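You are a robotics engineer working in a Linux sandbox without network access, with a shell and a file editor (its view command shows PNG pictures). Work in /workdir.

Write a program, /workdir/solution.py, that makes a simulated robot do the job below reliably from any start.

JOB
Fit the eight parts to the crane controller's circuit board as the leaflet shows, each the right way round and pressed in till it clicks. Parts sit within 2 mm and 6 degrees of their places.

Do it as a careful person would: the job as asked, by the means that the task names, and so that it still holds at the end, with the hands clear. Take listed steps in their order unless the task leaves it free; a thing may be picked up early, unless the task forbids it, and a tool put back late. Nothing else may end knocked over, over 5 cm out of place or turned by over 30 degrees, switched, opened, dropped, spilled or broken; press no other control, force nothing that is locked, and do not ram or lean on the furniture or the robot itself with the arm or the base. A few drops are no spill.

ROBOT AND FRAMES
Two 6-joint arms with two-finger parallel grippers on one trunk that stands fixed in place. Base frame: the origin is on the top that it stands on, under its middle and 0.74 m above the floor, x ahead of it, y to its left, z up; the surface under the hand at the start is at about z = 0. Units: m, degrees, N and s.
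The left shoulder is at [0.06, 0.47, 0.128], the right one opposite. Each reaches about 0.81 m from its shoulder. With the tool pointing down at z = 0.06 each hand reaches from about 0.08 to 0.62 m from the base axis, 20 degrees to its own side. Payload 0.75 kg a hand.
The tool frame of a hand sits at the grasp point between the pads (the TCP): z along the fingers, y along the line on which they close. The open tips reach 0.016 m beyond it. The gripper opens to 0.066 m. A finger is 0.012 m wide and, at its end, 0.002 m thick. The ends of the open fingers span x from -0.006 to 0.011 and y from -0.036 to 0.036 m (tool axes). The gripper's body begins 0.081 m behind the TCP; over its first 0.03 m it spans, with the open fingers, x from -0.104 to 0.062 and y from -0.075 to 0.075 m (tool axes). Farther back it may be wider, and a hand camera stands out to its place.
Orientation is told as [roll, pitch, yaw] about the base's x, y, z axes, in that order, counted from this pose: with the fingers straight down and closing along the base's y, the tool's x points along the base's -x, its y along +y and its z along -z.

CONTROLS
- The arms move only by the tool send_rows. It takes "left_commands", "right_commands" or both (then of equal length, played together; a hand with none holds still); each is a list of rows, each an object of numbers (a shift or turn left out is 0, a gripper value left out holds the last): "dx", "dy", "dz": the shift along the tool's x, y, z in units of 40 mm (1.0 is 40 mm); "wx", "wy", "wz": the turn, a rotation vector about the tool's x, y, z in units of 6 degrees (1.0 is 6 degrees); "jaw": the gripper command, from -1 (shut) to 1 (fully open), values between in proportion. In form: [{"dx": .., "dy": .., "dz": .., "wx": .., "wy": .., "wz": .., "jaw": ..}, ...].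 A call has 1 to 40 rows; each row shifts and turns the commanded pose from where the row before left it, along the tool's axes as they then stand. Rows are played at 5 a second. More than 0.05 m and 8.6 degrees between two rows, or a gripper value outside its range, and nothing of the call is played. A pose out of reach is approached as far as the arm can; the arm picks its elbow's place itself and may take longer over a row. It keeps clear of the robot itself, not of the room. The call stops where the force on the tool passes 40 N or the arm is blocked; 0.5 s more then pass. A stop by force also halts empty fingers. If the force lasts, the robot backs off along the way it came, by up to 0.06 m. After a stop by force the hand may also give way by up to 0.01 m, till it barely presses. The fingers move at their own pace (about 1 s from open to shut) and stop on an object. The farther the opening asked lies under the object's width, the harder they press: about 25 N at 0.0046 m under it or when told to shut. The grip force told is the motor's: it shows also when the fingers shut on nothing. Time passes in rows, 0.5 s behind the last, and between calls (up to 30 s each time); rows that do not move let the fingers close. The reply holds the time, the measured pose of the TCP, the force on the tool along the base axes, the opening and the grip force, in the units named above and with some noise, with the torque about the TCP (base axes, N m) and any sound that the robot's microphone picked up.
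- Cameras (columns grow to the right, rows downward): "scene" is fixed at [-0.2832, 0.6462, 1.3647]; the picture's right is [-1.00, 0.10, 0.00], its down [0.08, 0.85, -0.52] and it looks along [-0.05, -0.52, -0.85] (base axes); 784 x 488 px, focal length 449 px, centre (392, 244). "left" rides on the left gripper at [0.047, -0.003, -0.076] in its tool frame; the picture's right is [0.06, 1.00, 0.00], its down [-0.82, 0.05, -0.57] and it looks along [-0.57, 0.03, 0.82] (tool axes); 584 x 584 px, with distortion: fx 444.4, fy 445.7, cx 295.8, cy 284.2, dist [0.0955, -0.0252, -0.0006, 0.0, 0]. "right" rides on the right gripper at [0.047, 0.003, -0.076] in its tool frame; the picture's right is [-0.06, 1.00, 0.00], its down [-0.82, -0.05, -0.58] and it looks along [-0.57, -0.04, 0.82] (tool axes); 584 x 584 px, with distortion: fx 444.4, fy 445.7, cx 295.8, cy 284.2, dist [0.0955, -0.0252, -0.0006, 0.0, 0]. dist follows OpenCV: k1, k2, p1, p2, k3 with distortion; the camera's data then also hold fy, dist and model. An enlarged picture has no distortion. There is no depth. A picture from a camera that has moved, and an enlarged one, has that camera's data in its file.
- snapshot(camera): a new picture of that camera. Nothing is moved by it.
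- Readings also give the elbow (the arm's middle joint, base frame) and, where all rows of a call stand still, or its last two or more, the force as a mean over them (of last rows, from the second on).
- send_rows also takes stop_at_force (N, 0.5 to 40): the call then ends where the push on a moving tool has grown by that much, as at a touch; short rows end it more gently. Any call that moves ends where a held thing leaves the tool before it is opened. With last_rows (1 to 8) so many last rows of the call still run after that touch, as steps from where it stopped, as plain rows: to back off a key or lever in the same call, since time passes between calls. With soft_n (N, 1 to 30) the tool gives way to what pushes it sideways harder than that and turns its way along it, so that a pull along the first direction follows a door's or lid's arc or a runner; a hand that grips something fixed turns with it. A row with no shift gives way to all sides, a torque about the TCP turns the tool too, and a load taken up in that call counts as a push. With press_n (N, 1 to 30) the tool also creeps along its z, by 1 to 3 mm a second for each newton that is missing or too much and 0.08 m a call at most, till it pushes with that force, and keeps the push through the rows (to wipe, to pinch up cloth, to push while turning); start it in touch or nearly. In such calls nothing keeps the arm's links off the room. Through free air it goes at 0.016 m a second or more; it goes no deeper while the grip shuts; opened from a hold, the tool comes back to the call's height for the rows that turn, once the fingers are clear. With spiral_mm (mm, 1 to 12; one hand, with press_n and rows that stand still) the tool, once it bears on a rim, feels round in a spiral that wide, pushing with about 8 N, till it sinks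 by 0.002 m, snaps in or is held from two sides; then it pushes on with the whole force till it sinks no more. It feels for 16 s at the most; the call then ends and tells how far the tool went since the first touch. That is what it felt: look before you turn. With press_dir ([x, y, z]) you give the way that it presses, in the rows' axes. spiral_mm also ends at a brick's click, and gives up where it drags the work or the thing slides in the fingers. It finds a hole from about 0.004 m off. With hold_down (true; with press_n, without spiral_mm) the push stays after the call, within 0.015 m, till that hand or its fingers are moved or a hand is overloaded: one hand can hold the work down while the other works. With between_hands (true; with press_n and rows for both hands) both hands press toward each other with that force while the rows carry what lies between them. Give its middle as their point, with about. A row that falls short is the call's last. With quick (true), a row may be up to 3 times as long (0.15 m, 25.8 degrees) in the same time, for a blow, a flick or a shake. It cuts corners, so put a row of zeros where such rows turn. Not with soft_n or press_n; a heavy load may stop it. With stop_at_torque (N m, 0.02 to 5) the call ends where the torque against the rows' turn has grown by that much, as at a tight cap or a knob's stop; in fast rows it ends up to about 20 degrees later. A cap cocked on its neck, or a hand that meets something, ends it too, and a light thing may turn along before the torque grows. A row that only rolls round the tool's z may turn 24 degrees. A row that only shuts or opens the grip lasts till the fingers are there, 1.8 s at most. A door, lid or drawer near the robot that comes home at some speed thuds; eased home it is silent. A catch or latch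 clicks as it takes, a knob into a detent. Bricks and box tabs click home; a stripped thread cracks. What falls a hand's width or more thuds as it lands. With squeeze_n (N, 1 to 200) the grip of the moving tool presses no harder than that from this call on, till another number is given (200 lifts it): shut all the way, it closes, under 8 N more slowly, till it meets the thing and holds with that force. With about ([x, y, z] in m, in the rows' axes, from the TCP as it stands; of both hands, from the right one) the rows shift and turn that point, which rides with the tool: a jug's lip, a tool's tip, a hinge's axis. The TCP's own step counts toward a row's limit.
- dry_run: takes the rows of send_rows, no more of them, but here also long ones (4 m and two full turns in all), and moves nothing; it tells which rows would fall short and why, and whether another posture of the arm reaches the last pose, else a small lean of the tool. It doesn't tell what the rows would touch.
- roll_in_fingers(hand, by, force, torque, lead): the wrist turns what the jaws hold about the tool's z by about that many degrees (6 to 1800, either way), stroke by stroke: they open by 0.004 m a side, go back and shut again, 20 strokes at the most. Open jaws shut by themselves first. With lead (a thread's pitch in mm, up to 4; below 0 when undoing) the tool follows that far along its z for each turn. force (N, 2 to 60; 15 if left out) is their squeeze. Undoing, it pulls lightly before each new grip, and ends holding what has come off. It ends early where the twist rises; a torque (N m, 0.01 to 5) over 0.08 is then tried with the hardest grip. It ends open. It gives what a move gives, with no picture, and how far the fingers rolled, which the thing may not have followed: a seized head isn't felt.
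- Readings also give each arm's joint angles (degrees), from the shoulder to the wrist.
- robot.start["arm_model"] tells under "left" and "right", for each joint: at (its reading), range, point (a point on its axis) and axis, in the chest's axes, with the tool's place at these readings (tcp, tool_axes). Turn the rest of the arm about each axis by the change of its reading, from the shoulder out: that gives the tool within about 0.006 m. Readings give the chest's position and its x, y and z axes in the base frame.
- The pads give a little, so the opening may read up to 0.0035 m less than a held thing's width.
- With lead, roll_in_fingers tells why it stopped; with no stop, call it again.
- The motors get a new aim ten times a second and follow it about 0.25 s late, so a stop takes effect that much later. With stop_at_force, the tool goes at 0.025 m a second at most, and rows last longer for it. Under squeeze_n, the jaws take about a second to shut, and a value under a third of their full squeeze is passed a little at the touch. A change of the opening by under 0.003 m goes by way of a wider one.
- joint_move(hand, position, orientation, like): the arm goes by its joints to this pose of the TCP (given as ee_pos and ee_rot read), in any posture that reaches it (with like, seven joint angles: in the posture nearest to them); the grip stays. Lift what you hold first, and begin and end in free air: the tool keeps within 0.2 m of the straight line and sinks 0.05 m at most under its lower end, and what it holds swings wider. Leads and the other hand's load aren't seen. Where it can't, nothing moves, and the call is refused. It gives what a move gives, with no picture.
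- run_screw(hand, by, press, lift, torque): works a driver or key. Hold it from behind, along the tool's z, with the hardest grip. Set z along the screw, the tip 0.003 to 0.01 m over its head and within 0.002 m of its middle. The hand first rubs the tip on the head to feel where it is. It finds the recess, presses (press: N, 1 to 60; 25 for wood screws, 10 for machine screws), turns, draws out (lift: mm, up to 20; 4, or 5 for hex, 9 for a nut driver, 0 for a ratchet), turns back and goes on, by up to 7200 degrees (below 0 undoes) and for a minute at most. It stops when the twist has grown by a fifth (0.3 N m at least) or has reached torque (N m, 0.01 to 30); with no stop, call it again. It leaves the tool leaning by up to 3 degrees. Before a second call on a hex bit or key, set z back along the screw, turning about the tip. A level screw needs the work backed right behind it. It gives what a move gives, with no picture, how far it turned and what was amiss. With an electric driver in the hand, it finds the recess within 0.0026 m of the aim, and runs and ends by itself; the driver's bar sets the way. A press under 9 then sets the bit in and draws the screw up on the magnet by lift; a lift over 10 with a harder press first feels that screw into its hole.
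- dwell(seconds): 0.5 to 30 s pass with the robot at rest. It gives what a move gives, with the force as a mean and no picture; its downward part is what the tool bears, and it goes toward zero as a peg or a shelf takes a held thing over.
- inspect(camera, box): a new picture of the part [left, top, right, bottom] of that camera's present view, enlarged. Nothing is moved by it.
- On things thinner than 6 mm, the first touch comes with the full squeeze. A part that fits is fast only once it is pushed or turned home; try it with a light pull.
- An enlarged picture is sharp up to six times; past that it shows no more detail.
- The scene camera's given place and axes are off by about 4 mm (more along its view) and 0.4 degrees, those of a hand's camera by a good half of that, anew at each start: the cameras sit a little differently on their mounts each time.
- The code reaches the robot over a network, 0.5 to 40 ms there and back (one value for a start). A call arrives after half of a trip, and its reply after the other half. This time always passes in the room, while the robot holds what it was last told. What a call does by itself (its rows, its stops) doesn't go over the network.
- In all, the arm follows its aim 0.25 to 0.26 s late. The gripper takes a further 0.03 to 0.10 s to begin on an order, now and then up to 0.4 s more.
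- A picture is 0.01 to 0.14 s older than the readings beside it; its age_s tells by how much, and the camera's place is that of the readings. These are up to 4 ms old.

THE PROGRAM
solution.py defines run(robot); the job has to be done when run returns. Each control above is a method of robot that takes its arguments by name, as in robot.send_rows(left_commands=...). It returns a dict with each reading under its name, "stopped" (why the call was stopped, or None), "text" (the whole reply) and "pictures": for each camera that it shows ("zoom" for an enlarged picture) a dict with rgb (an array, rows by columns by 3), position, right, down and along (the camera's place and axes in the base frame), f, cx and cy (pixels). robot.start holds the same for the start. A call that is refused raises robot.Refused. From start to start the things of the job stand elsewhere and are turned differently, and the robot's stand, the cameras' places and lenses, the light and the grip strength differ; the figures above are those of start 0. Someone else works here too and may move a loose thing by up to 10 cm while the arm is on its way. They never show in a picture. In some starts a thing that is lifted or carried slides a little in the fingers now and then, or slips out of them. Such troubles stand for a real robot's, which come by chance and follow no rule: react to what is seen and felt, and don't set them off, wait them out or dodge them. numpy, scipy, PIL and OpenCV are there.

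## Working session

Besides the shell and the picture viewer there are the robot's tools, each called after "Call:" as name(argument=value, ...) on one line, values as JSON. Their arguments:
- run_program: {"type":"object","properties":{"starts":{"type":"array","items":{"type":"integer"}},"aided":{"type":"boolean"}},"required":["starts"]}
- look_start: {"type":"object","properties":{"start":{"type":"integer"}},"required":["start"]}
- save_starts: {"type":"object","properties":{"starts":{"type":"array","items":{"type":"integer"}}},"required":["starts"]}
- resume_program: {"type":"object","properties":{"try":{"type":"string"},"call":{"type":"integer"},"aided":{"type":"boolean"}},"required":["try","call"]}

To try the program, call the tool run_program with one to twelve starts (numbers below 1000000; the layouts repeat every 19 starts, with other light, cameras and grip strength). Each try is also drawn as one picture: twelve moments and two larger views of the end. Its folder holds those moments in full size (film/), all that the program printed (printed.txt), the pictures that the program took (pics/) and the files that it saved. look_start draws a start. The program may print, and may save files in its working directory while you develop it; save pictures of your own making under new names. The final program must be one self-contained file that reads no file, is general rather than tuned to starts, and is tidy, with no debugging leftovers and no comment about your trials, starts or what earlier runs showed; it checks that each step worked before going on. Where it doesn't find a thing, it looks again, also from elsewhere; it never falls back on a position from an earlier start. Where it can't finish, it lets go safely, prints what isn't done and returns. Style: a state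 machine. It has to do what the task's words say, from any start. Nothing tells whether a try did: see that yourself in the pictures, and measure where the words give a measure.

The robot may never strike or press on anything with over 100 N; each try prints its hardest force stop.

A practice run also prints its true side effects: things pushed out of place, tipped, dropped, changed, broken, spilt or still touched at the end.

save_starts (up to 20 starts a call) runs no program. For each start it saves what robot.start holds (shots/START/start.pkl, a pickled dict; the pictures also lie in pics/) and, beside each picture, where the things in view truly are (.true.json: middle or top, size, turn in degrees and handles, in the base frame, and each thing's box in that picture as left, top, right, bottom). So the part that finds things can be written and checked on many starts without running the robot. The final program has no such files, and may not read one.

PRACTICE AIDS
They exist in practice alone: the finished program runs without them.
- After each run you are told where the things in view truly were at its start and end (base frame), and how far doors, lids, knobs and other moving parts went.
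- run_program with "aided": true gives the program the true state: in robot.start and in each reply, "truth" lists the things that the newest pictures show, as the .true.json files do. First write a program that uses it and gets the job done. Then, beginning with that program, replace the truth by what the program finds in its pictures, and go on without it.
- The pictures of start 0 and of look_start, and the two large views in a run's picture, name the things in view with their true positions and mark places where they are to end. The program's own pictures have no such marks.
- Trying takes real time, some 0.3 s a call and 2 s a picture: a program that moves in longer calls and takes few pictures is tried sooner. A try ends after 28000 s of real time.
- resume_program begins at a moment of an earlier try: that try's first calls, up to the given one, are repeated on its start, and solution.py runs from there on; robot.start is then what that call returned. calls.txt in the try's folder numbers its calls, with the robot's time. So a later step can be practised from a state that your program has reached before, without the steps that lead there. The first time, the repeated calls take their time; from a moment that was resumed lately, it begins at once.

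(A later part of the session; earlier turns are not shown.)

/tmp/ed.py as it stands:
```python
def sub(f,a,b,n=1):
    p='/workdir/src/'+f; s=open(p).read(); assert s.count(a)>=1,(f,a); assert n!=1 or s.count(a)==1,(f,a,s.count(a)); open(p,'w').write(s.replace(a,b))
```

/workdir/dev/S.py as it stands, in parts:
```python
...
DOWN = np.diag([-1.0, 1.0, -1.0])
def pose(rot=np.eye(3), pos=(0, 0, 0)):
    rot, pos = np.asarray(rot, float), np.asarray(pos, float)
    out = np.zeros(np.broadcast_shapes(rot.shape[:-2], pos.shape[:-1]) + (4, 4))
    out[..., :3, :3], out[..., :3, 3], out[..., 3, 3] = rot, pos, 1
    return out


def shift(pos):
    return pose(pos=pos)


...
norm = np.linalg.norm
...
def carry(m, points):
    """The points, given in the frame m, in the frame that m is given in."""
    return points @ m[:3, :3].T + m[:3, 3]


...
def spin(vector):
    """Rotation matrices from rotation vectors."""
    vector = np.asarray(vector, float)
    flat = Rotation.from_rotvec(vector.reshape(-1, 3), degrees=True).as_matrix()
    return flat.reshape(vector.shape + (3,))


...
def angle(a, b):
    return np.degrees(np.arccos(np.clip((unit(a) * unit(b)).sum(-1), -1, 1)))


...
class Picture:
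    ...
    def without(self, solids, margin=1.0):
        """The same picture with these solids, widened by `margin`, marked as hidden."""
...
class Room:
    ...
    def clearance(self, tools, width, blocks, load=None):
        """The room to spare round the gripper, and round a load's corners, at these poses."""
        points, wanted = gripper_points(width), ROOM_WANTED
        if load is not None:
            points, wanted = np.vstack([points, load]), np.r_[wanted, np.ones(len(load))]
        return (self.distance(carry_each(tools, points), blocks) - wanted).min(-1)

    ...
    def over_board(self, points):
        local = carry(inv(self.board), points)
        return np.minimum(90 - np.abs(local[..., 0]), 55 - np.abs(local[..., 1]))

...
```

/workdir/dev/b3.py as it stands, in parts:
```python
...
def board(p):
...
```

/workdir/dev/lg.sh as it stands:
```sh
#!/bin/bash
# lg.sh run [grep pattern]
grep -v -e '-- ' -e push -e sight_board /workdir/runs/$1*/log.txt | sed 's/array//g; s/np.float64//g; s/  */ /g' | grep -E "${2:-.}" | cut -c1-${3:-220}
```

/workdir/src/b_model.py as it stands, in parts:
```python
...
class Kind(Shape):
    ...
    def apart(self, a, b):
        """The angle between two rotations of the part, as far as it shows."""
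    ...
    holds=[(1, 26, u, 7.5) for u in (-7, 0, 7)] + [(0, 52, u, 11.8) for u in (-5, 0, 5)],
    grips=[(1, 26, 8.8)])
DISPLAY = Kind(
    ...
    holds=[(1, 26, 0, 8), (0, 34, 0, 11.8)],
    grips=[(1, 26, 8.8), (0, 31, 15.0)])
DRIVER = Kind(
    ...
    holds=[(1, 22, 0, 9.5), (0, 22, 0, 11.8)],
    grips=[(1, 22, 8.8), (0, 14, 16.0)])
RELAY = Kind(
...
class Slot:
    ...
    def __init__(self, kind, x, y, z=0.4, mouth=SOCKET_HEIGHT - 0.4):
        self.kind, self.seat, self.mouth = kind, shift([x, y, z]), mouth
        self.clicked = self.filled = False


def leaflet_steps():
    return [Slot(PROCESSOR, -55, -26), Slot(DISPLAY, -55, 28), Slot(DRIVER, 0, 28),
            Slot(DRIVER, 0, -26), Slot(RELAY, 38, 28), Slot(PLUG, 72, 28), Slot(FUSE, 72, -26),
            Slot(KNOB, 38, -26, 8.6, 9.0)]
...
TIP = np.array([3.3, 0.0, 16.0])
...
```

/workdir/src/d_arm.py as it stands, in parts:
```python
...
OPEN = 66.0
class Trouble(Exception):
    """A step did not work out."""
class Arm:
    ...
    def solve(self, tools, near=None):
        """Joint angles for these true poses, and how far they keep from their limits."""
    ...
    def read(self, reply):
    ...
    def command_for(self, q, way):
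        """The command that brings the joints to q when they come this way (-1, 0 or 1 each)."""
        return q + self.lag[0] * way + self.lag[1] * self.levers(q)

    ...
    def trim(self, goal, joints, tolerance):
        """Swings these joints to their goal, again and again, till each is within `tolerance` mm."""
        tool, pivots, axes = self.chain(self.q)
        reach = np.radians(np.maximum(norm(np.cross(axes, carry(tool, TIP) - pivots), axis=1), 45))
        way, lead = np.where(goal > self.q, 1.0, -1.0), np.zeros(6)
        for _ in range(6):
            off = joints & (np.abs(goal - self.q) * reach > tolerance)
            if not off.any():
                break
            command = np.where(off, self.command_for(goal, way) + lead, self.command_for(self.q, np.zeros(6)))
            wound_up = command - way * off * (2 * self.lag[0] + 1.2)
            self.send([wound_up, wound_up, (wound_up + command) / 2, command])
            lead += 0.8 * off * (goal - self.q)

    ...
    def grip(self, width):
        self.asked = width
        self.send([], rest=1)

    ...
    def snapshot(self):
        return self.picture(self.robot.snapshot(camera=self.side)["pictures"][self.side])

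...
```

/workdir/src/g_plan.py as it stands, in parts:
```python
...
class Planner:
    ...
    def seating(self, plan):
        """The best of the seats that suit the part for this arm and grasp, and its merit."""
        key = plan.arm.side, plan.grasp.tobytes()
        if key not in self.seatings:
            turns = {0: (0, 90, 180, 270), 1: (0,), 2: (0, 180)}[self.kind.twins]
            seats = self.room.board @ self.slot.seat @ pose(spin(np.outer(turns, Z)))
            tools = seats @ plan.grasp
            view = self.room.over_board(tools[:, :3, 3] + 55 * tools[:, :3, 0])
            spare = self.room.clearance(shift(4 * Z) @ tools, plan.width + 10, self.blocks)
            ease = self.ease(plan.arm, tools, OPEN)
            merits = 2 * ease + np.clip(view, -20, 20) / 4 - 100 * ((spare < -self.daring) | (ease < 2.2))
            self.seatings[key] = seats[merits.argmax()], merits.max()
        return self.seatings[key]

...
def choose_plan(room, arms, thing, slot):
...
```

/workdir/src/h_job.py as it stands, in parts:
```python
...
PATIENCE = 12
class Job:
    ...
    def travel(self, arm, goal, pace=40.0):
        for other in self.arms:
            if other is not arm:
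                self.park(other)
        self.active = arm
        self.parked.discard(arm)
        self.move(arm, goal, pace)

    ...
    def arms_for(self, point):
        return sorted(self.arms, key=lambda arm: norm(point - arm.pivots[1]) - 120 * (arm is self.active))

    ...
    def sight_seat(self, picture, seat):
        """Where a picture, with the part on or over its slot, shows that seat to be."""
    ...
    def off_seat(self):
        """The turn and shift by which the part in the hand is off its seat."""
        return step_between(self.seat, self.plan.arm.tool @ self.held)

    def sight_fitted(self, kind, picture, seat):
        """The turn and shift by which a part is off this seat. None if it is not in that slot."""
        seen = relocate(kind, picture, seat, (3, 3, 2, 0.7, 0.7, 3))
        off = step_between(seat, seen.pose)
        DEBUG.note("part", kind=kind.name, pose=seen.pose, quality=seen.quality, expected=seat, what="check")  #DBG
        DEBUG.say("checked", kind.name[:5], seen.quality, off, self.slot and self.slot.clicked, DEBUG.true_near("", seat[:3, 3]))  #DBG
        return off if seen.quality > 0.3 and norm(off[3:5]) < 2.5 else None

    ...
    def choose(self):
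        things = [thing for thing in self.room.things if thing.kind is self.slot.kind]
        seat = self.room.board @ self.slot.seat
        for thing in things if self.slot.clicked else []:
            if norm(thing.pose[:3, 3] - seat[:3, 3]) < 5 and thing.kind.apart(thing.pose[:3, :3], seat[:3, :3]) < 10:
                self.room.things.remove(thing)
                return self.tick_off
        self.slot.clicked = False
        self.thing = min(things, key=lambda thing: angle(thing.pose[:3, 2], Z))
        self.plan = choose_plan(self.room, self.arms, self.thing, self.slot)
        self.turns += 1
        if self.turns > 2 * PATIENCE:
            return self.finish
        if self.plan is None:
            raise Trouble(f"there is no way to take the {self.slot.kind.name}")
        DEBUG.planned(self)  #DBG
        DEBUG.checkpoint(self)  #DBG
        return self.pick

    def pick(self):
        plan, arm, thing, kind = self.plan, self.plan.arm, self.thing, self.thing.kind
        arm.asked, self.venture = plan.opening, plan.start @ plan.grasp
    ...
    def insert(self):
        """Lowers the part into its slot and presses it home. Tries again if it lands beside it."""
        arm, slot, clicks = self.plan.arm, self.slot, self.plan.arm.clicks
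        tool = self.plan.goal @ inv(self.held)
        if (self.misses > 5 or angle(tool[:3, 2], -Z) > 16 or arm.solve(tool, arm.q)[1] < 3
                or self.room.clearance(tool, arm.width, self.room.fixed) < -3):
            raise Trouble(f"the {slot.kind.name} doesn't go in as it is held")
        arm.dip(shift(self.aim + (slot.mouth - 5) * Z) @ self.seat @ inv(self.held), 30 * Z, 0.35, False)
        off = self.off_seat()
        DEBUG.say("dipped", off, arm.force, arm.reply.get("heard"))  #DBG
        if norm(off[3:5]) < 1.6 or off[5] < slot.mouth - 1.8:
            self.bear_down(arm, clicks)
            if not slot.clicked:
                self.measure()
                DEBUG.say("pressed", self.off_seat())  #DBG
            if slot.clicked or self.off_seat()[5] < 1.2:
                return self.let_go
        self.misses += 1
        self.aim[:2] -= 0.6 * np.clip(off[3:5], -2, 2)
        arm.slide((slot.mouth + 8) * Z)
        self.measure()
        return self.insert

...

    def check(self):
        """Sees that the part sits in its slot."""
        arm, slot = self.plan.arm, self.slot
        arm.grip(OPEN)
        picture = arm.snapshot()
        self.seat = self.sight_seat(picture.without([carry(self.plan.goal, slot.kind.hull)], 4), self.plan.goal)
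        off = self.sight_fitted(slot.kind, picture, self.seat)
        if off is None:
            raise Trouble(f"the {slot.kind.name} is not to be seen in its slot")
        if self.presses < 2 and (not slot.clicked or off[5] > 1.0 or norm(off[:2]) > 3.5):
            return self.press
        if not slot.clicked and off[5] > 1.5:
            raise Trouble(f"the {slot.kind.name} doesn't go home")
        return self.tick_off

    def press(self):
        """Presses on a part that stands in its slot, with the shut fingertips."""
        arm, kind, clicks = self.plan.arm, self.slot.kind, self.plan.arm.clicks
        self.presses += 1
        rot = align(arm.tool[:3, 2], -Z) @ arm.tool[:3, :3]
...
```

```bash
cd /workdir && cp -r src /tmp/src_1700 && python - <<'E'
exec(open('/tmp/ed.py').read())
sub('src/d_arm.py','''            command = np.where(off, self.command_for(goal, way) + lead, self.command_for(self.q, np.zeros(6)))
''','''            command = self.command_for(np.where(joints & ~off, self.q, goal), way * off) + lead * off
''')
sub('src/b_model.py','grips=[(1, 26, 8.8)])','grips=[(1, 26, 9.2)])')
sub('src/b_model.py','grips=[(1, 26, 8.8), (0, 31, 15.0)]','grips=[(1, 26, 9.2), (0, 31, 15.0)]')
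sub('src/b_model.py','grips=[(1, 22, 8.8), (0, 14, 16.0)]','grips=[(1, 22, 9.2), (0, 14, 16.0)]')
sub('src/b_model.py','''        self.clicked = self.filled = False
''','''        self.clicked = self.filled = False

    def takes(self, off):
        """Whether a part that is this far off its seat has gone in, if not yet home."""
        return norm(off[:2]) < 10 and norm(off[3:5]) < 3 and off[5] < self.mouth - 2.2
''')
sub('src/g_plan.py','''            merits = 2 * ease + np.clip(view, -20, 20) / 4 - 100 * ((spare < -self.daring) | (ease < 2.2))
''','''            stretch = np.clip(norm(tools[:, :3, 3] - plan.arm.pivots[1], axis=1) - 490, 0, 100)
            merits = (2 * ease + np.clip(view, -20, 20) / 4 + (100 - stretch) / 40
                      - 100 * ((spare < -self.daring) | (ease < 2.2)))
''')
sub('src/h_job.py','''        if norm(off[3:5]) < 1.6 or off[5] < slot.mouth - 1.8:
''','''        if norm(off[3:5]) < 1.6 or slot.takes(off):
''')
sub('src/h_job.py','''            if slot.clicked or self.off_seat()[5] < 1.2:
''','''            if slot.clicked or slot.takes(self.off_seat()):
''')
sub('src/h_job.py','''        for thing in things if self.slot.clicked else []:
            if norm(thing.pose[:3, 3] - seat[:3, 3]) < 5 and thing.kind.apart(thing.pose[:3, :3], seat[:3, :3]) < 10:
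                self.room.things.remove(thing)
                return self.tick_off
        self.slot.clicked = False
        self.thing = min(things, key=lambda thing: angle(thing.pose[:3, 2], Z))
        self.plan = choose_plan(self.room, self.arms, self.thing, self.slot)
        self.turns += 1
        if self.turns > 2 * PATIENCE:
            return self.finish
''','''        self.turns += 1
        if self.turns > 2 * PATIENCE:
            return self.finish
        for thing in things:
            if norm(thing.pose[:3, 3] - seat[:3, 3]) < 4.5 and thing.kind.apart(thing.pose[:3, :3], seat[:3, :3]) < 8:
                self.room.things.remove(thing)
                return self.revisit
        self.slot.clicked = False
        self.thing = min(things, key=lambda thing: angle(thing.pose[:3, 2], Z))
        self.plan = choose_plan(self.room, self.arms, self.thing, self.slot)
''')
sub('src/h_job.py','''    def check(self):
        """Sees that the part sits in its slot."""
        arm, slot = self.plan.arm, self.slot
        arm.grip(OPEN)
        picture = arm.snapshot()
        self.seat = self.sight_seat(picture.without([carry(self.plan.goal, slot.kind.hull)], 4), self.plan.goal)
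        off = self.sight_fitted(slot.kind, picture, self.seat)
        if off is None:
            raise Trouble(f"the {slot.kind.name} is not to be seen in its slot")
        if self.presses < 2 and (not slot.clicked or off[5] > 1.0 or norm(off[:2]) > 3.5):
            return self.press
        if not slot.clicked and off[5] > 1.5:
            raise Trouble(f"the {slot.kind.name} doesn't go home")
        return self.tick_off

    def press(self):
        """Presses on a part that stands in its slot, with the shut fingertips."""
        arm, kind, clicks = self.plan.arm, self.slot.kind, self.plan.arm.clicks
''','''    def revisit(self):
        """Brings a hand over a part that stands in its slot. Pulling it out would lift the board."""
        seat = self.room.board @ self.slot.seat
        arm, self.presses, self.last_seen = self.arms_for(seat[:3, 3])[0], 0, seat[:3, 3]
        yaws = spin(np.outer(np.arange(0, 360, 90), Z))
        tools = seat @ pose(yaws @ DOWN, (self.slot.kind.top + 30) * Z - yaws @ DOWN @ TIP)
        q, margin = arm.solve(tools)
        view = self.room.over_board(tools[:, :3, 3] + 55 * tools[:, :3, 0])
        cramped = self.room.clearance(shift(-33 * Z) @ tools, 0, self.room.fixed) < 0
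        self.travel(arm, q[np.argmax(np.minimum(margin, 20) + np.clip(view, -20, 20) / 4 - 50 * cramped)])
        return self.check

    def check(self):
        """Sees that the part sits in its slot."""
        arm, slot, seat = self.active, self.slot, self.room.board @ self.slot.seat
        arm.grip(OPEN)
        picture = arm.snapshot()
        self.seat = self.sight_seat(picture.without([carry(seat, slot.kind.hull)], 4), seat)
        off = self.sight_fitted(slot.kind, picture, self.seat)
        if off is None:
            raise Trouble(f"the {slot.kind.name} is not to be seen in its slot")
        if self.presses < 3 - slot.clicked and (not slot.clicked or off[5] > 1.0 or norm(off[:2]) > 3.5):
            return self.press
        if not slot.clicked and off[5] > 1.5:
            raise Trouble(f"the {slot.kind.name} doesn't go home")
        return self.tick_off

    def press(self):
        """Presses on a part that stands in its slot, with the shut fingertips."""
        arm, kind, clicks = self.active, self.slot.kind, self.active.clicks
''')
E
python dev/build.py dev dev/x_run.py && cat dev/tt.sh && timeout 500 dev/tt.sh 2>&1 | tail -25 | cut -c1-250; rm -rf runs/01[4-8]_*/pics runs/01[4-8]_*/job*.pkl
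```

```text
#!/bin/bash
cd /workdir; python dev/build.py lib
(timeout 550 python dev/t5.py 0 2 "$@" > /tmp/t0.txt 2>&1 & timeout 550 python dev/t5.py 1 2 "$@" > /tmp/t1.txt 2>&1; wait); cat /tmp/t0.txt /tmp/t1.txt | sort -n
0 mot179:l108(22>48~0)l0(48>53~5)L rel90:r0(37>53~1)R spe179:r90(22>53~15)l0(37>48~4)R 7s
1 pro179:[25s]l0(29>65~84)L spe89:r0(14>42~32)R 27s
2 dis179:l123(0>53~2)r0(41>53~28)R mot0:l0(0>0~0)R mot0:l0(0>0~0)R 9s
3 dis5:l0(2>5~1)L mot109:r108(10>11~0)r0(41>53~13)R 5s
4 pro0:l0(0>0~0)L dis0:r0(20>17~1)L 3s
5 dis0:l0(0>0~0)L 3s
6 mot0:l0(0>0~0)R rel90:r90(14>11~2)r0(60>29~0)R 6s
7 dis179:l123(0>53~2)l0(48>42~32)L mot109:l108(33>29~3)r0(33>53~20)R mot109:l108(10>11~0)l0(48>53~5)L rel0:r0(30>29~0)R ter0:r0(7>5~1)R 10s
8 dis179:l123(0>53~2)l0(56>42~25)L mot0:l0(10>11~1)L rel90:l90(6>5~1)l0(60>29~0)L 7s
9 dis101:r0(56>36~8)L car89:r0(29>53~5)R 3s
10 dis179:l123(15>42~0)l0(33>53~35)L 3s
11 spe179:r90(30>53~9)r0(30>53~5)R 4s
12 mot0:l0(0>0~0)R mot179:l108(37>29~3)l0(48>53~5)R rel0:r0(19>17~1)R 6s
13  2s
14 pro89:l0(29>53~5)L dis135:l100(1>36~1)l0(47>42~10)L mot109:l0(34>53~20)L 5s
15 pro0:l0(7>5~1)L mot109:l0(41>53~13)L car0:r0(30>29~0)R 4s
16 mot109:l108(3>0~3)l0(48>53~5)L 3s
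17 pro40:l0(2>35~1)L mot179:l108(22>48~0)l0(33>53~20)L 5s
18 pro40:r0(2>36~1)R mot109:l108(3>0~3)l0(48>42~17)L car0:l0(0>0~0)R 7sTraceback (most recent call last):
  File "<stdin>", line 2, in <module>
  File "<string>", line 2, in sub
FileNotFoundError: [Errno 2] No such file or directory: '/workdir/src/src/d_arm.py'
```

```bash
cd /workdir && cat /tmp/ed.py; python - <<'E'
exec(open('/tmp/ed.py').read())
sub('d_arm.py','''            command = np.where(off, self.command_for(goal, way) + lead, self.command_for(self.q, np.zeros(6)))
''','''            command = self.command_for(np.where(joints & ~off, self.q, goal), way * off) + lead * off
''')
sub('b_model.py','grips=[(1, 26, 8.8)])','grips=[(1, 26, 9.2)])')
sub('b_model.py','grips=[(1, 26, 8.8), (0, 31, 15.0)]','grips=[(1, 26, 9.2), (0, 31, 15.0)]')
sub('b_model.py','grips=[(1, 22, 8.8), (0, 14, 16.0)]','grips=[(1, 22, 9.2), (0, 14, 16.0)]')
sub('b_model.py','''        self.clicked = self.filled = False
''','''        self.clicked = self.filled = False

    def takes(self, off):
        """Whether a part that is this far off its seat has gone in, if not yet home."""
        return norm(off[:2]) < 10 and norm(off[3:5]) < 3 and off[5] < self.mouth - 2.2
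''')
sub('g_plan.py','''            merits = 2 * ease + np.clip(view, -20, 20) / 4 - 100 * ((spare < -self.daring) | (ease < 2.2))
''','''            stretch = np.clip(norm(tools[:, :3, 3] - plan.arm.pivots[1], axis=1) - 490, 0, 100)
            merits = (2 * ease + np.clip(view, -20, 20) / 4 + (100 - stretch) / 40
                      - 100 * ((spare < -self.daring) | (ease < 2.2)))
''')
sub('h_job.py','''        if norm(off[3:5]) < 1.6 or off[5] < slot.mouth - 1.8:
''','''        if norm(off[3:5]) < 1.6 or slot.takes(off):
''')
sub('h_job.py','''            if slot.clicked or self.off_seat()[5] < 1.2:
''','''            if slot.clicked or slot.takes(self.off_seat()):
''')
sub('h_job.py','''        for thing in things if self.slot.clicked else []:
            if norm(thing.pose[:3, 3] - seat[:3, 3]) < 5 and thing.kind.apart(thing.pose[:3, :3], seat[:3, :3]) < 10:
                self.room.things.remove(thing)
                return self.tick_off
        self.slot.clicked = False
        self.thing = min(things, key=lambda thing: angle(thing.pose[:3, 2], Z))
        self.plan = choose_plan(self.room, self.arms, self.thing, self.slot)
        self.turns += 1
        if self.turns > 2 * PATIENCE:
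            return self.finish
''','''        self.turns += 1
        if self.turns > 2 * PATIENCE:
            return self.finish
        for thing in things:
            if norm(thing.pose[:3, 3] - seat[:3, 3]) < 4.5 and thing.kind.apart(thing.pose[:3, :3], seat[:3, :3]) < 8:
                self.room.things.remove(thing)
                return self.revisit
        self.slot.clicked = False
        self.thing = min(things, key=lambda thing: angle(thing.pose[:3, 2], Z))
        self.plan = choose_plan(self.room, self.arms, self.thing, self.slot)
''')
sub('h_job.py','''    def check(self):
        """Sees that the part sits in its slot."""
        arm, slot = self.plan.arm, self.slot
        arm.grip(OPEN)
        picture = arm.snapshot()
        self.seat = self.sight_seat(picture.without([carry(self.plan.goal, slot.kind.hull)], 4), self.plan.goal)
        off = self.sight_fitted(slot.kind, picture, self.seat)
        if off is None:
            raise Trouble(f"the {slot.kind.name} is not to be seen in its slot")
        if self.presses < 2 and (not slot.clicked or off[5] > 1.0 or norm(off[:2]) > 3.5):
            return self.press
        if not slot.clicked and off[5] > 1.5:
            raise Trouble(f"the {slot.kind.name} doesn't go home")
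        return self.tick_off

    def press(self):
        """Presses on a part that stands in its slot, with the shut fingertips."""
        arm, kind, clicks = self.plan.arm, self.slot.kind, self.plan.arm.clicks
''','''    def revisit(self):
        """Brings a hand over a part that stands in its slot. Pulling it out would lift the board."""
        seat = self.room.board @ self.slot.seat
        arm, self.presses, self.last_seen = self.arms_for(seat[:3, 3])[0], 0, seat[:3, 3]
        yaws = spin(np.outer(np.arange(0, 360, 90), Z))
        tools = seat @ pose(yaws @ DOWN, (self.slot.kind.top + 30) * Z - yaws @ DOWN @ TIP)
        q, margin = arm.solve(tools)
        view = self.room.over_board(tools[:, :3, 3] + 55 * tools[:, :3, 0])
        cramped = self.room.clearance(shift(-33 * Z) @ tools, 0, self.room.fixed) < 0
        self.travel(arm, q[np.argmax(np.minimum(margin, 20) + np.clip(view, -20, 20) / 4 - 50 * cramped)])
        return self.check

    def check(self):
        """Sees that the part sits in its slot."""
        arm, slot, seat = self.active, self.slot, self.room.board @ self.slot.seat
        arm.grip(OPEN)
        picture = arm.snapshot()
        self.seat = self.sight_seat(picture.without([carry(seat, slot.kind.hull)], 4), seat)
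        off = self.sight_fitted(slot.kind, picture, self.seat)
        if off is None:
            raise Trouble(f"the {slot.kind.name} is not to be seen in its slot")
        if self.presses < 3 - slot.clicked and (not slot.clicked or off[5] > 1.0 or norm(off[:2]) > 3.5):
            return self.press
        if not slot.clicked and off[5] > 1.5:
            raise Trouble(f"the {slot.kind.name} doesn't go home")
        return self.tick_off

    def press(self):
        """Presses on a part that stands in its slot, with the shut fingertips."""
        arm, kind, clicks = self.active, self.slot.kind, self.active.clicks
''')
E
python dev/build.py dev dev/x_run.py && python -c "
import sys; sys.path.insert(0,'dev'); import S; print('ok')"
```

```text
def sub(f,a,b,n=1):
    p='/workdir/src/'+f; s=open(p).read(); assert s.count(a)>=1,(f,a); assert n!=1 or s.count(a)==1,(f,a,s.count(a)); open(p,'w').write(s.replace(a,b))
ok
```

Call:
run_program(starts=[15,5,10,11,12,13], aided=true)

```text
start 15: the program ran to its end; ended at 626 s after 389 calls; force stops 0; side effects: none; picture: runs/020_start15/film.png
truly, at the start (base frame, m): display module middle [0.311, -0.087, 0.024], turned -153.0 degrees; motor driver middle [0.285, -0.034, 0.026], turned 65.0 degrees; motor driver middle [0.059, 0.168, 0.011], turned -128.0 degrees; relay middle [0.166, -0.225, 0.027], turned -77.0 degrees; terminal plug middle [0.303, -0.192, 0.025], turned -165.0 degrees; speed knob middle [0.283, 0.026, 0.021], turned -14.0 degrees; circuit leaflet middle [0.46, -0.067, 0.133], turned -92.0 degrees; controller circuit board middle [0.188, -0.085, 0.028], turned -90.0 degrees; circuit kit board middle [0.2, -0.085, 0.009], turned -90.0 degrees; teal club t-shirt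 middle [0.301, 0.331, 0.038], its own corners (two of the hem, then the upper outer ends) [[0.219, 0.344, 0.002], [0.311, 0.358, 0.002], [0.32, 0.231, 0.001], [0.245, 0.407, 0.002]], the middle of its top edge [0.391, 0.272, 0.001], 16% lying open; teal club t-shirt middle [0.304, -0.556, 0.035], its own corners (two of the hem, then the upper outer ends) [[0.331, -0.6, 0.001], [0.293, -0.56, 0.001], [0.329, -0.446, 0.001], [0.338, -0.527, 0.001]], the middle of its top edge [0.323, -0.533, 0.066], 16% lying open
truly, at the end (base frame, m): processor module middle [0.162, -0.03, 0.033], turned -90.0 degrees; display module middle [0.216, -0.03, 0.035], turned -90.0 degrees; motor driver middle [0.216, -0.085, 0.037], turned -90.0 degrees; motor driver middle [0.162, -0.085, 0.037], turned -90.0 degrees; relay middle [0.216, -0.123, 0.039], turned -90.0 degrees; terminal plug middle [0.216, -0.157, 0.036], turned -90.0 degrees; cartridge fuse middle [0.162, -0.157, 0.036], turned 91.0 degrees; speed knob middle [0.162, -0.123, 0.04], turned -44.0 degrees; teal club t-shirt middle [0.301, 0.331, 0.038], its own corners (two of the hem, then the upper outer ends) [[0.219, 0.344, 0.002], [0.311, 0.358, 0.002], [0.32, 0.231, 0.001], [0.245, 0.407, 0.002]], the middle of its top edge [0.391, 0.272, 0.001], 16% lying open; teal club t-shirt middle [0.304, -0.556, 0.035], its own corners (two of the hem, then the upper outer ends) [[0.331, -0.6, 0.001], [0.293, -0.56, 0.001], [0.329, -0.446, 0.001], [0.338, -0.527, 0.001]], the middle of its top edge [0.323, -0.533, 0.066], 16% lying open; controller circuit board middle [0.188, -0.085, 0.028], turned -90.0 degrees; circuit kit board middle [0.2, -0.085, 0.009], turned -90.0 degrees
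All eight parts are fitted.

start 5: the program ran to its end; ended at 523 s after 330 calls; force stops 0; side effects: none; picture: runs/020_start5/film.png
truly, at the start (base frame, m): processor module middle [0.3, -0.062, 0.022], turned -8.0 degrees; display module middle [0.357, 0.23, 0.01], turned 132.0 degrees; motor driver middle [0.341, 0.002, 0.012], turned -173.0 degrees; relay middle [0.282, -0.193, 0.027], turned -149.0 degrees; circuit leaflet middle [0.476, -0.073, 0.133], turned -92.0 degrees; controller circuit board middle [0.188, -0.035, 0.028], turned -90.0 degrees; circuit kit board middle [0.2, -0.035, 0.009], turned -90.0 degrees; teal club t-shirt middle [0.304, -0.507, 0.035], its own corners (two of the hem, then the upper outer ends) [[0.33, -0.55, 0.001], [0.293, -0.51, 0.001], [0.329, -0.397, 0.001], [0.338, -0.477, 0.001]], the middle of its top edge [0.323, -0.483, 0.066], 16% lying open; teal club t-shirt middle [0.301, 0.381, 0.038], its own corners (two of the hem, then the upper outer ends) [[0.219, 0.394, 0.002], [0.311, 0.408, 0.002], [0.32, 0.281, 0.001], [0.245, 0.457, 0.002]], the middle of its top edge [0.391, 0.322, 0.001], 16% lying open
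truly, at the end (base frame, m): processor module middle [0.163, 0.021, 0.033], turned -90.0 degrees; display module middle [0.217, 0.02, 0.035], turned -90.0 degrees; motor driver middle [0.163, -0.035, 0.037], turned -90.0 degrees; motor driver middle [0.217, -0.035, 0.037], turned -90.0 degrees; relay middle [0.217, -0.073, 0.039], turned -90.0 degrees; terminal plug middle [0.217, -0.107, 0.036], turned -90.0 degrees; cartridge fuse middle [0.163, -0.107, 0.036], turned -90.0 degrees; speed knob middle [0.163, -0.073, 0.04], turned 93.0 degrees; teal club t-shirt middle [0.301, 0.381, 0.038], its own corners (two of the hem, then the upper outer ends) [[0.219, 0.394, 0.002], [0.311, 0.408, 0.002], [0.32, 0.281, 0.001], [0.245, 0.457, 0.002]], the middle of its top edge [0.391, 0.322, 0.001], 16% lying open; teal club t-shirt middle [0.304, -0.507, 0.035], its own corners (two of the hem, then the upper outer ends) [[0.33, -0.55, 0.001], [0.293, -0.51, 0.001], [0.329, -0.397, 0.001], [0.338, -0.477, 0.001]], the middle of its top edge [0.323, -0.483, 0.066], 16% lying open; folded club t-shirt middle [-0.01, -0.713, 0.031], turned -89.0 degrees; controller circuit board middle [0.189, -0.035, 0.028], turned -90.0 degrees; folded club t-shirt middle [-0.002, -0.708, 0.01], turned -91.0 degrees; circuit kit board middle [0.2, -0.035, 0.009], turned -90.0 degrees
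All eight parts are fitted.

start 10: the program ran to its end; ended at 767 s after 473 calls; force stops 0; side effects: none; picture: runs/020_start10/film.png
truly, at the start (base frame, m): processor module middle [0.087, 0.238, 0.008], turned 180.0 degrees; display module middle [0.306, 0.255, 0.01], turned 178.0 degrees; motor driver middle [0.342, 0.09, 0.012], turned -72.0 degrees; motor driver middle [0.09, 0.099, 0.026], turned 156.0 degrees; relay middle [0.194, -0.349, 0.014], turned 125.0 degrees; terminal plug middle [0.304, -0.134, 0.025], turned 142.0 degrees; speed knob middle [0.299, 0.081, 0.021], turned 36.0 degrees; circuit leaflet middle [0.47, -0.035, 0.133], turned -90.0 degrees; controller circuit board middle [0.188, -0.035, 0.028], turned -90.0 degrees; circuit kit board middle [0.2, -0.035, 0.009], turned -90.0 degrees; teal club t-shirt middle [0.304, -0.507, 0.035], its own corners (two of the hem, then the upper outer ends) [[0.33, -0.55, 0.001], [0.293, -0.51, 0.001], [0.329, -0.397, 0.001], [0.338, -0.477, 0.001]], the middle of its top edge [0.323, -0.483, 0.066], 16% lying open; teal club t-shirt middle [0.301, 0.381, 0.038], its own corners (two of the hem, then the upper outer ends) [[0.219, 0.394, 0.002], [0.311, 0.408, 0.002], [0.32, 0.281, 0.001], [0.245, 0.457, 0.002]], the middle of its top edge [0.391, 0.322, 0.001], 16% lying open
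truly, at the end (base frame, m): processor module middle [0.162, 0.021, 0.033], turned -90.0 degrees; display module middle [0.216, 0.02, 0.035], turned -90.0 degrees; motor driver middle [0.162, -0.034, 0.037], turned -90.0 degrees; motor driver middle [0.216, -0.034, 0.037], turned -90.0 degrees; relay middle [0.216, -0.072, 0.039], turned -90.0 degrees; terminal plug middle [0.217, -0.106, 0.036], turned -90.0 degrees; cartridge fuse middle [0.162, -0.106, 0.036], turned 91.0 degrees; speed knob middle [0.162, -0.072, 0.04], turned -134.0 degrees; teal club t-shirt middle [0.302, 0.381, 0.038], its own corners (two of the hem, then the upper outer ends) [[0.219, 0.394, 0.002], [0.311, 0.408, 0.002], [0.32, 0.281, 0.001], [0.245, 0.457, 0.002]], the middle of its top edge [0.391, 0.322, 0.001], 16% lying open; teal club t-shirt middle [0.304, -0.507, 0.035], its own corners (two of the hem, then the upper outer ends) [[0.33, -0.55, 0.001], [0.293, -0.51, 0.001], [0.329, -0.397, 0.001], [0.338, -0.477, 0.001]], the middle of its top edge [0.323, -0.483, 0.066], 16% lying open; folded club t-shirt middle [-0.01, -0.713, 0.031], turned -89.0 degrees; controller circuit board middle [0.188, -0.034, 0.028], turned -90.0 degrees; folded club t-shirt middle [-0.002, -0.708, 0.01], turned -91.0 degrees; circuit kit board middle [0.2, -0.035, 0.009], turned -90.0 degrees
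Setback: the board is not to be seen
Setback: the cartridge fuse is not where it was
All eight parts are fitted.

start 11: the program ran to its end; ended at 770 s after 411 calls; force stops 0; side effects: none; picture: runs/020_start11/film.png
truly, at the start (base frame, m): display module middle [0.277, 0.179, 0.024], turned -80.0 degrees; motor driver middle [0.083, 0.121, 0.026], turned 146.0 degrees; motor driver middle [0.098, -0.087, 0.026], turned -136.0 degrees; relay middle [0.28, -0.262, 0.027], turned 102.0 degrees; terminal plug middle [0.034, -0.179, 0.011], turned -151.0 degrees; cartridge fuse middle [0.339, 0.027, 0.011], turned 171.0 degrees; speed knob middle [0.22, -0.32, 0.008], turned 128.0 degrees; circuit leaflet middle [0.471, -0.046, 0.133], turned -91.0 degrees; controller circuit board middle [0.188, -0.035, 0.028], turned -90.0 degrees; circuit kit board middle [0.2, -0.035, 0.009], turned -90.0 degrees; teal club t-shirt middle [0.301, 0.381, 0.038], its own corners (two of the hem, then the upper outer ends) [[0.219, 0.394, 0.002], [0.311, 0.408, 0.002], [0.32, 0.281, 0.001], [0.245, 0.457, 0.002]], the middle of its top edge [0.391, 0.322, 0.001], 16% lying open; teal club t-shirt middle [0.304, -0.506, 0.035], its own corners (two of the hem, then the upper outer ends) [[0.331, -0.55, 0.001], [0.293, -0.51, 0.001], [0.329, -0.396, 0.001], [0.338, -0.477, 0.001]], the middle of its top edge [0.323, -0.483, 0.066], 16% lying open
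truly, at the end (base frame, m): processor module middle [0.156, 0.028, 0.022], turned -107.0 degrees; display module middle [0.258, 0.116, 0.024], turned -77.0 degrees; motor driver middle [0.066, 0.044, 0.026], turned 150.0 degrees; motor driver middle [0.088, -0.157, 0.026], turned -130.0 degrees; relay middle [0.281, -0.325, 0.027], turned 109.0 degrees; terminal plug middle [0.034, -0.179, 0.011], turned -151.0 degrees; speed knob middle [0.222, -0.366, 0.008], turned 136.0 degrees; teal club t-shirt middle [0.301, 0.381, 0.038], its own corners (two of the hem, then the upper outer ends) [[0.219, 0.394, 0.002], [0.311, 0.408, 0.002], [0.32, 0.281, 0.001], [0.245, 0.457, 0.002]], the middle of its top edge [0.391, 0.322, 0.001], 16% lying open; teal club t-shirt middle [0.304, -0.506, 0.035], its own corners (two of the hem, then the upper outer ends) [[0.331, -0.55, 0.001], [0.293, -0.51, 0.001], [0.329, -0.396, 0.001], [0.338, -0.477, 0.001]], the middle of its top edge [0.323, -0.483, 0.066], 16% lying open; controller circuit board middle [0.177, -0.108, 0.028], turned -87.0 degrees; circuit kit board middle [0.189, -0.107, 0.009], turned -86.0 degrees; folded club t-shirt middle [-0.01, -0.713, 0.031], turned -89.0 degrees; folded club t-shirt middle [-0.001, -0.708, 0.01], turned -91.0 degrees
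Setback: the fingers don't get round the processor module
Setback: the board is not to be seen
Setback: the board is not to be seen
Setback: the board is not to be seen
Setback: the board is not to be seen
Setback: the board is not to be seen
Setback: the board is not to be seen
Setback: the board is not to be seen
Setback: the board is not to be seen
Setback: the board is not to be seen
Setback: the board is not to be seen
Setback: the board is not to be seen
Setback: the board is not to be seen
Setback: the board is not to be seen
Setback: the board is not to be seen
Not fitted: processor module, display module, motor driver, motor driver, relay, terminal plug, cartridge fuse, speed knob

start 12: the program ran to its end; ended at 714 s after 426 calls; force stops 0; side effects: none; picture: runs/020_start12/film.png
truly, at the start (base frame, m): processor module middle [0.319, -0.104, 0.022], turned 16.0 degrees; display module middle [0.112, 0.156, 0.024], turned 102.0 degrees; motor driver middle [0.233, 0.134, 0.026], turned -66.0 degrees; motor driver middle [0.359, 0.118, 0.012], turned -128.0 degrees; relay middle [0.163, -0.364, 0.014], turned 166.0 degrees; terminal plug middle [0.291, -0.171, 0.025], turned 14.0 degrees; cartridge fuse middle [0.249, 0.05, 0.025], turned 64.0 degrees; circuit leaflet middle [0.463, -0.066, 0.133], turned -91.0 degrees; controller circuit board middle [0.188, -0.085, 0.028], turned -90.0 degrees; circuit kit board middle [0.2, -0.085, 0.009], turned -90.0 degrees; teal club t-shirt middle [0.304, -0.557, 0.035], its own corners (two of the hem, then the upper outer ends) [[0.33, -0.6, 0.001], [0.293, -0.56, 0.001], [0.329, -0.447, 0.001], [0.338, -0.527, 0.001]], the middle of its top edge [0.323, -0.533, 0.066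], 16% lying open; teal club t-shirt middle [0.301, 0.331, 0.038], its own corners (two of the hem, then the upper outer ends) [[0.219, 0.344, 0.002], [0.311, 0.358, 0.002], [0.32, 0.231, 0.001], [0.245, 0.407, 0.002]], the middle of its top edge [0.391, 0.272, 0.001], 16% lying open
truly, at the end (base frame, m): processor module middle [0.162, -0.03, 0.033], turned -90.0 degrees; display module middle [0.216, -0.03, 0.035], turned -90.0 degrees; motor driver middle [0.217, -0.085, 0.037], turned -90.0 degrees; motor driver middle [0.163, -0.085, 0.037], turned -90.0 degrees; relay middle [0.217, -0.123, 0.039], turned -90.0 degrees; terminal plug middle [0.217, -0.157, 0.036], turned -90.0 degrees; cartridge fuse middle [0.163, -0.157, 0.036], turned -90.0 degrees; speed knob middle [0.163, -0.123, 0.04], turned 89.0 degrees; teal club t-shirt middle [0.301, 0.331, 0.038], its own corners (two of the hem, then the upper outer ends) [[0.219, 0.344, 0.002], [0.311, 0.358, 0.002], [0.32, 0.231, 0.001], [0.245, 0.407, 0.002]], the middle of its top edge [0.391, 0.272, 0.001], 16% lying open; teal club t-shirt middle [0.304, -0.557, 0.035], its own corners (two of the hem, then the upper outer ends) [[0.33, -0.6, 0.001], [0.293, -0.56, 0.001], [0.329, -0.447, 0.001], [0.338, -0.527, 0.001]], the middle of its top edge [0.323, -0.533, 0.066], 16% lying open; controller circuit board middle [0.189, -0.085, 0.028], turned -90.0 degrees; circuit kit board middle [0.2, -0.085, 0.009], turned -90.0 degrees
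All eight parts are fitted.

start 13: the program ran to its end; ended at 576 s after 365 calls; force stops 0; side effects: none; picture: runs/020_start13/film.png
truly, at the start (base frame, m): display module middle [0.459, 0.148, 0.01], turned 10.0 degrees; motor driver middle [0.264, 0.258, 0.012], turned 119.0 degrees; motor driver middle [0.327, 0.164, 0.026], turned 142.0 degrees; relay middle [0.192, -0.303, 0.014], turned 40.0 degrees; terminal plug middle [0.291, -0.166, 0.025], turned -16.0 degrees; cartridge fuse middle [0.386, -0.022, 0.025], turned 124.0 degrees; controller circuit board middle [0.288, -0.035, 0.028], turned -90.0 degrees; circuit kit board middle [0.3, -0.035, 0.009], turned -90.0 degrees; teal club t-shirt middle [0.401, 0.381, 0.038], its own corners (two of the hem, then the upper outer ends) [[0.319, 0.394, 0.002], [0.411, 0.408, 0.002], [0.42, 0.281, 0.001], [0.345, 0.457, 0.002]], the middle of its top edge [0.491, 0.322, 0.001], 16% lying open; circuit leaflet middle [0.571, 0.019, 0.133], turned -90.0 degrees
truly, at the end (base frame, m): processor module middle [0.262, 0.021, 0.033], turned -90.0 degrees; display module middle [0.316, 0.021, 0.035], turned -90.0 degrees; motor driver middle [0.263, -0.034, 0.037], turned -90.0 degrees; motor driver middle [0.317, -0.034, 0.037], turned -90.0 degrees; relay middle [0.317, -0.072, 0.039], turned -90.0 degrees; terminal plug middle [0.317, -0.106, 0.036], turned -91.0 degrees; cartridge fuse middle [0.263, -0.105, 0.038], turned -90.0 degrees; speed knob middle [0.263, -0.072, 0.04], turned -1.0 degrees; teal club t-shirt middle [0.401, 0.381, 0.038], its own corners (two of the hem, then the upper outer ends) [[0.319, 0.394, 0.002], [0.411, 0.408, 0.002], [0.42, 0.281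, 0.001], [0.345, 0.457, 0.002]], the middle of its top edge [0.491, 0.322, 0.001], 16% lying open; teal club t-shirt middle [0.404, -0.506, 0.035], its own corners (two of the hem, then the upper outer ends) [[0.431, -0.55, 0.001], [0.393, -0.51, 0.001], [0.429, -0.396, 0.001], [0.438, -0.477, 0.001]], the middle of its top edge [0.423, -0.483, 0.066], 16% lying open; folded club t-shirt middle [0.09, -0.713, 0.031], turned -89.0 degrees; folded club t-shirt middle [0.099, -0.708, 0.01], turned -91.0 degrees; controller circuit board middle [0.289, -0.034, 0.028], turned -90.0 degrees; circuit kit board middle [0.3, -0.035, 0.009], turned -90.0 degrees
All eight parts are fitted.
```

```bash
cd /workdir && dev/lg.sh 020_start11 '.' 230 | sed -n '1,200p' | awk -F'[][ ]' '$2>=85 && $2<=150' ; echo; dev/lg.sh 020_start13 '.' 200 | tail -42
```

```text
[87 222s] reach [-0.18 -0.24 6.33] [ 2.8 12.3 1. ]
[89 225s] reach [-27.05 -25.13 -1.22] [1.4 5.1 8.3]
[92 230s] reach [ -94.78 -104.54 2.85] [ 3.9 28.3 21. ]
[92 230s] TROUBLE the fingers don't get round the processor module 
[99 256s] seen [('proces', 554, 331, 0.77)] (([140., 69., 21.]), 100, 0, 'low 12.7') TRUE ('proces', ([141., 67., 22.]), 99.0, 0)
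[99 256s] plan processor module right fits width 26 41 slant 0 0 
[102 269s] relocated 0.82 437.90 [ 0.49 0.96 0.11 -1. 0.33 -0.03]
[105 273s] reach [ 0.53 -0.15 -0.03] [-0.1 1.8 2. ]
[106 274s] gripped 25.20 26
[108 276s] held 0.72 305.77 [-0.05 -0.03 0.79 -0.18 -0.1 0.17]
[111 283s] held 0.68 256.12 [-0.18 -0.4 -0.05 0.07 0.01 0.02]
[111 283s] board 0.01 274 [-0. -0. -0. 0.28 -0.7 -0.06]
[111 283s] TROUBLE the board is not to be seen 
[114 290s] down [-0.03 0.04 0.28 0.12 -0.36 2.7 ] [-1. -2.2 15.1]
[121 299s] seen [('proces', 554, 343, 0.74)] (([ 167., -230., 21.]), -180, 0, 'low 13.0') TRUE ('proces', ([ 165., -232., 22.]), 179.0, 0)
[121 299s] plan processor module right fits width 26 41 slant 0 0 
[123 305s] relocated 0.85 499.46 [-0.24 0.77 -0.03 -0.27 0.14 -0.83]
[126 310s] reach [ 0.01 -0.41 0.94] [ 0.3 -1. 2.5]
[127 311s] gripped 25.00 26
[129 313s] held 0.74 389.93 [ 0.04 0.03 0.34 -0.53 -0.09 0.25]
[132 318s] held 0.69 255.03 [ 0.09 -0.58 -0.03 0.14 -0.04 0.01]
[132 318s] board 0.01 259 [ 0.01 -0. -0.02 0.69 -0.72 0.9 ]
[132 318s] TROUBLE the board is not to be seen 
[135 325s] down [-0.04 0.14 -0.02 0.31 -0.51 2.87] [-1.6 -2. 15.9]
[142 333s] seen [('proces', 555, 349, 0.74)] (([ 167., -230., 21.]), -179, 0, 'low 12.8') TRUE ('proces', ([ 165., -232., 22.]), -180.0, 0)
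[142 333s] plan processor module right fits width 26 41 slant 0 0 
[144 340s] relocated 0.83 491.34 [-0.19 0.63 0.04 -0.07 -0.04 -1.27]
[146 344s] reach [-0.07 -1.34 1.48] [0.5 0.3 2.4]
[148 346s] reach [-1.5 0.57 -0.74] [0.8 0.2 3.6]
[149 347s] gripped 25.10 26

[264 456s] reach [-0.52 0.65 -1.78] [1.5 1.3 2.9]
[265 457s] gripped 20.90 22
[267 459s] held 0.89 188.28 [-0.21 0.22 0.46 -0.37 0.18 0.3 ]
[270 463s] held 0.73 142.30 [-0.57 -0.68 -0.26 0.17 0.23 -0.41]
[270 463s] board 0.60 385 [-0.07 0.08 0.24 0.51 -0.4 0.16]
[278 474s] dipped [ 0.1 -0.05 -0.38 0.12 0.28 5.08] [-0.2 0.3 8.2] None
[287 482s] board 0.54 403 [-0.13 -0. 0.34 0.41 0.12 0.48]
[287 482s] checked termi 0.60 [ 0.13 -0.26 -0.44 0.22 0.02 -0.56] True ('termin', ([ 317., -106., 36.]), -91.0, 0)
[287 482s] plan cartridge fuse right fits width 12 27 slant 0 0 
[289 486s] relocated 0.83 215.00 [ 0.39 0.36 -0.44 0.19 0.19 -0.64]
[291 489s] reach [-0.26 -0.68 -1.45] [1.1 1. 3.2]
[292 490s] gripped 11.10 12
[294 492s] held 0.92 110.12 [-0.56 -0.48 0.12 0.14 0.27 -0.49]
[297 499s] held 0.82 81.00 [-0.79 1.06 0.29 0.21 0.12 0.72]
[297 499s] board 0.44 400 [ 0.03 -0.01 0.33 0.18 0.03 0.16]
[302 506s] dipped [ 0.13 -0.05 -0.2 -0.22 -0.32 4.46] [-1. -0.8 9.5] None
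[311 513s] board 0.46 555 [-0. -0.18 0.21 -0.06 0.4 0.13]
[311 513s] checked cartr 0.64 [ 0.87 4.36 0.3 -1.22 -0.03 0.85] True ('cartri', ([ 262., -107., 36.]), -90.0, 1)
[324 526s] board 0.47 613 [ 0.01 -0.18 0.15 -0.01 0.32 -0.18]
[324 526s] checked cartr 0.50 [-5.13 2.26 -0.06 -0.74 -0.28 1.99] True ('cartri', ([ 262., -105., 37.]), -90.0, 11)
[340 542s] board 0.44 639 [ 0.09 -0.17 0.22 0.18 0.05 -0.01]
[340 542s] checked cartr 0.57 [-4.03 1.41 -0.99 -0.45 -0.03 2.8 ] True ('cartri', ([ 263., -105., 38.]), -90.0, 12)
[340 542s] plan speed knob right fits width 20 35 slant 0 0 
[342 544s] relocated 0.73 228.82 [ 0.13 1.12 0.65 -0.08 -0.35 0.96]
[344 547s] reach [-0.09 -0.03 0.6 ] [0.8 1. 3.6]
[345 548s] gripped 19.20 20
[347 550s] held 0.72 166.43 [ 0.1 1. 0.13 -0.09 0.13 0.18]
[350 554s] held 0.70 140.78 [ 0.35 -1.27 0.06 -0.21 -0.13 -0. ]
[350 554s] board 0.37 655 [ 0.17 -0.04 0.08 0.08 0.02 0.29]
[353 558s] dipped [ 0.05 0.03 -0.19 0.17 -0.03 4.85] [0.1 1.1 3.8] None
[362 565s] board 0.41 733 [ 0.01 -0.18 0.17 -0. -0.05 -0.04]
[362 565s] checked speed 0.61 [-0.07 1.25 -0.32 0.16 -0.02 -0.08] True ('speed ', ([263., -72., 40.]), -1.0, 0)
[364 571s] board 0.47 1655 [ 0.02 -0.08 0.14 0.29 0.52 -0.13]
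[364 571s] checked proce 0.74 [ 0.14 0.78 0. -0.2 -0.27 0.22] None ('proces', ([262., 21., 33.]), -90.0, 0)
[364 571s] checked displ 0.69 [-0.35 0.19 -0.3 0.12 -0.24 -0.52] None ('displa', ([316., 21., 35.]), -90.0, 0)
[364 571s] checked motor 0.70 [-0.32 0.97 -0.27 -0.56 -0.08 0.74] None ('motor ', ([317., -34., 37.]), -90.0, 0)
[364 571s] checked motor 0.82 [-0.04 0.03 0.01 -0.12 0.03 1.26] None ('motor ', ([263., -34., 37.]), -90.0, 0)
[364 571s] checked relay 0.73 [ 0.3 -0.4 0.08 -0.17 0.53 0.26] None ('relay', ([317., -72., 39.]), -90.0, 0)
[364 571s] checked termi 0.61 [ 0.22 0.39 -0.76 -0.14 0.1 -0.71] None ('termin', ([ 317., -106., 36.]), -91.0, 0)
[364 571s] checked cartr 0.55 [-7.69 0.76 -0.37 -0.22 -0.82 -2.21] None ('cartri', ([ 263., -105., 38.]), -90.0, 11)
[364 571s] checked speed 0.67 [-1.76 -0.55 0.09 0.05 -0.2 0.09] None ('speed ', ([263., -72., 40.]), -1.0, 0)
[365 576s] memory 419 cpu 120.60
```

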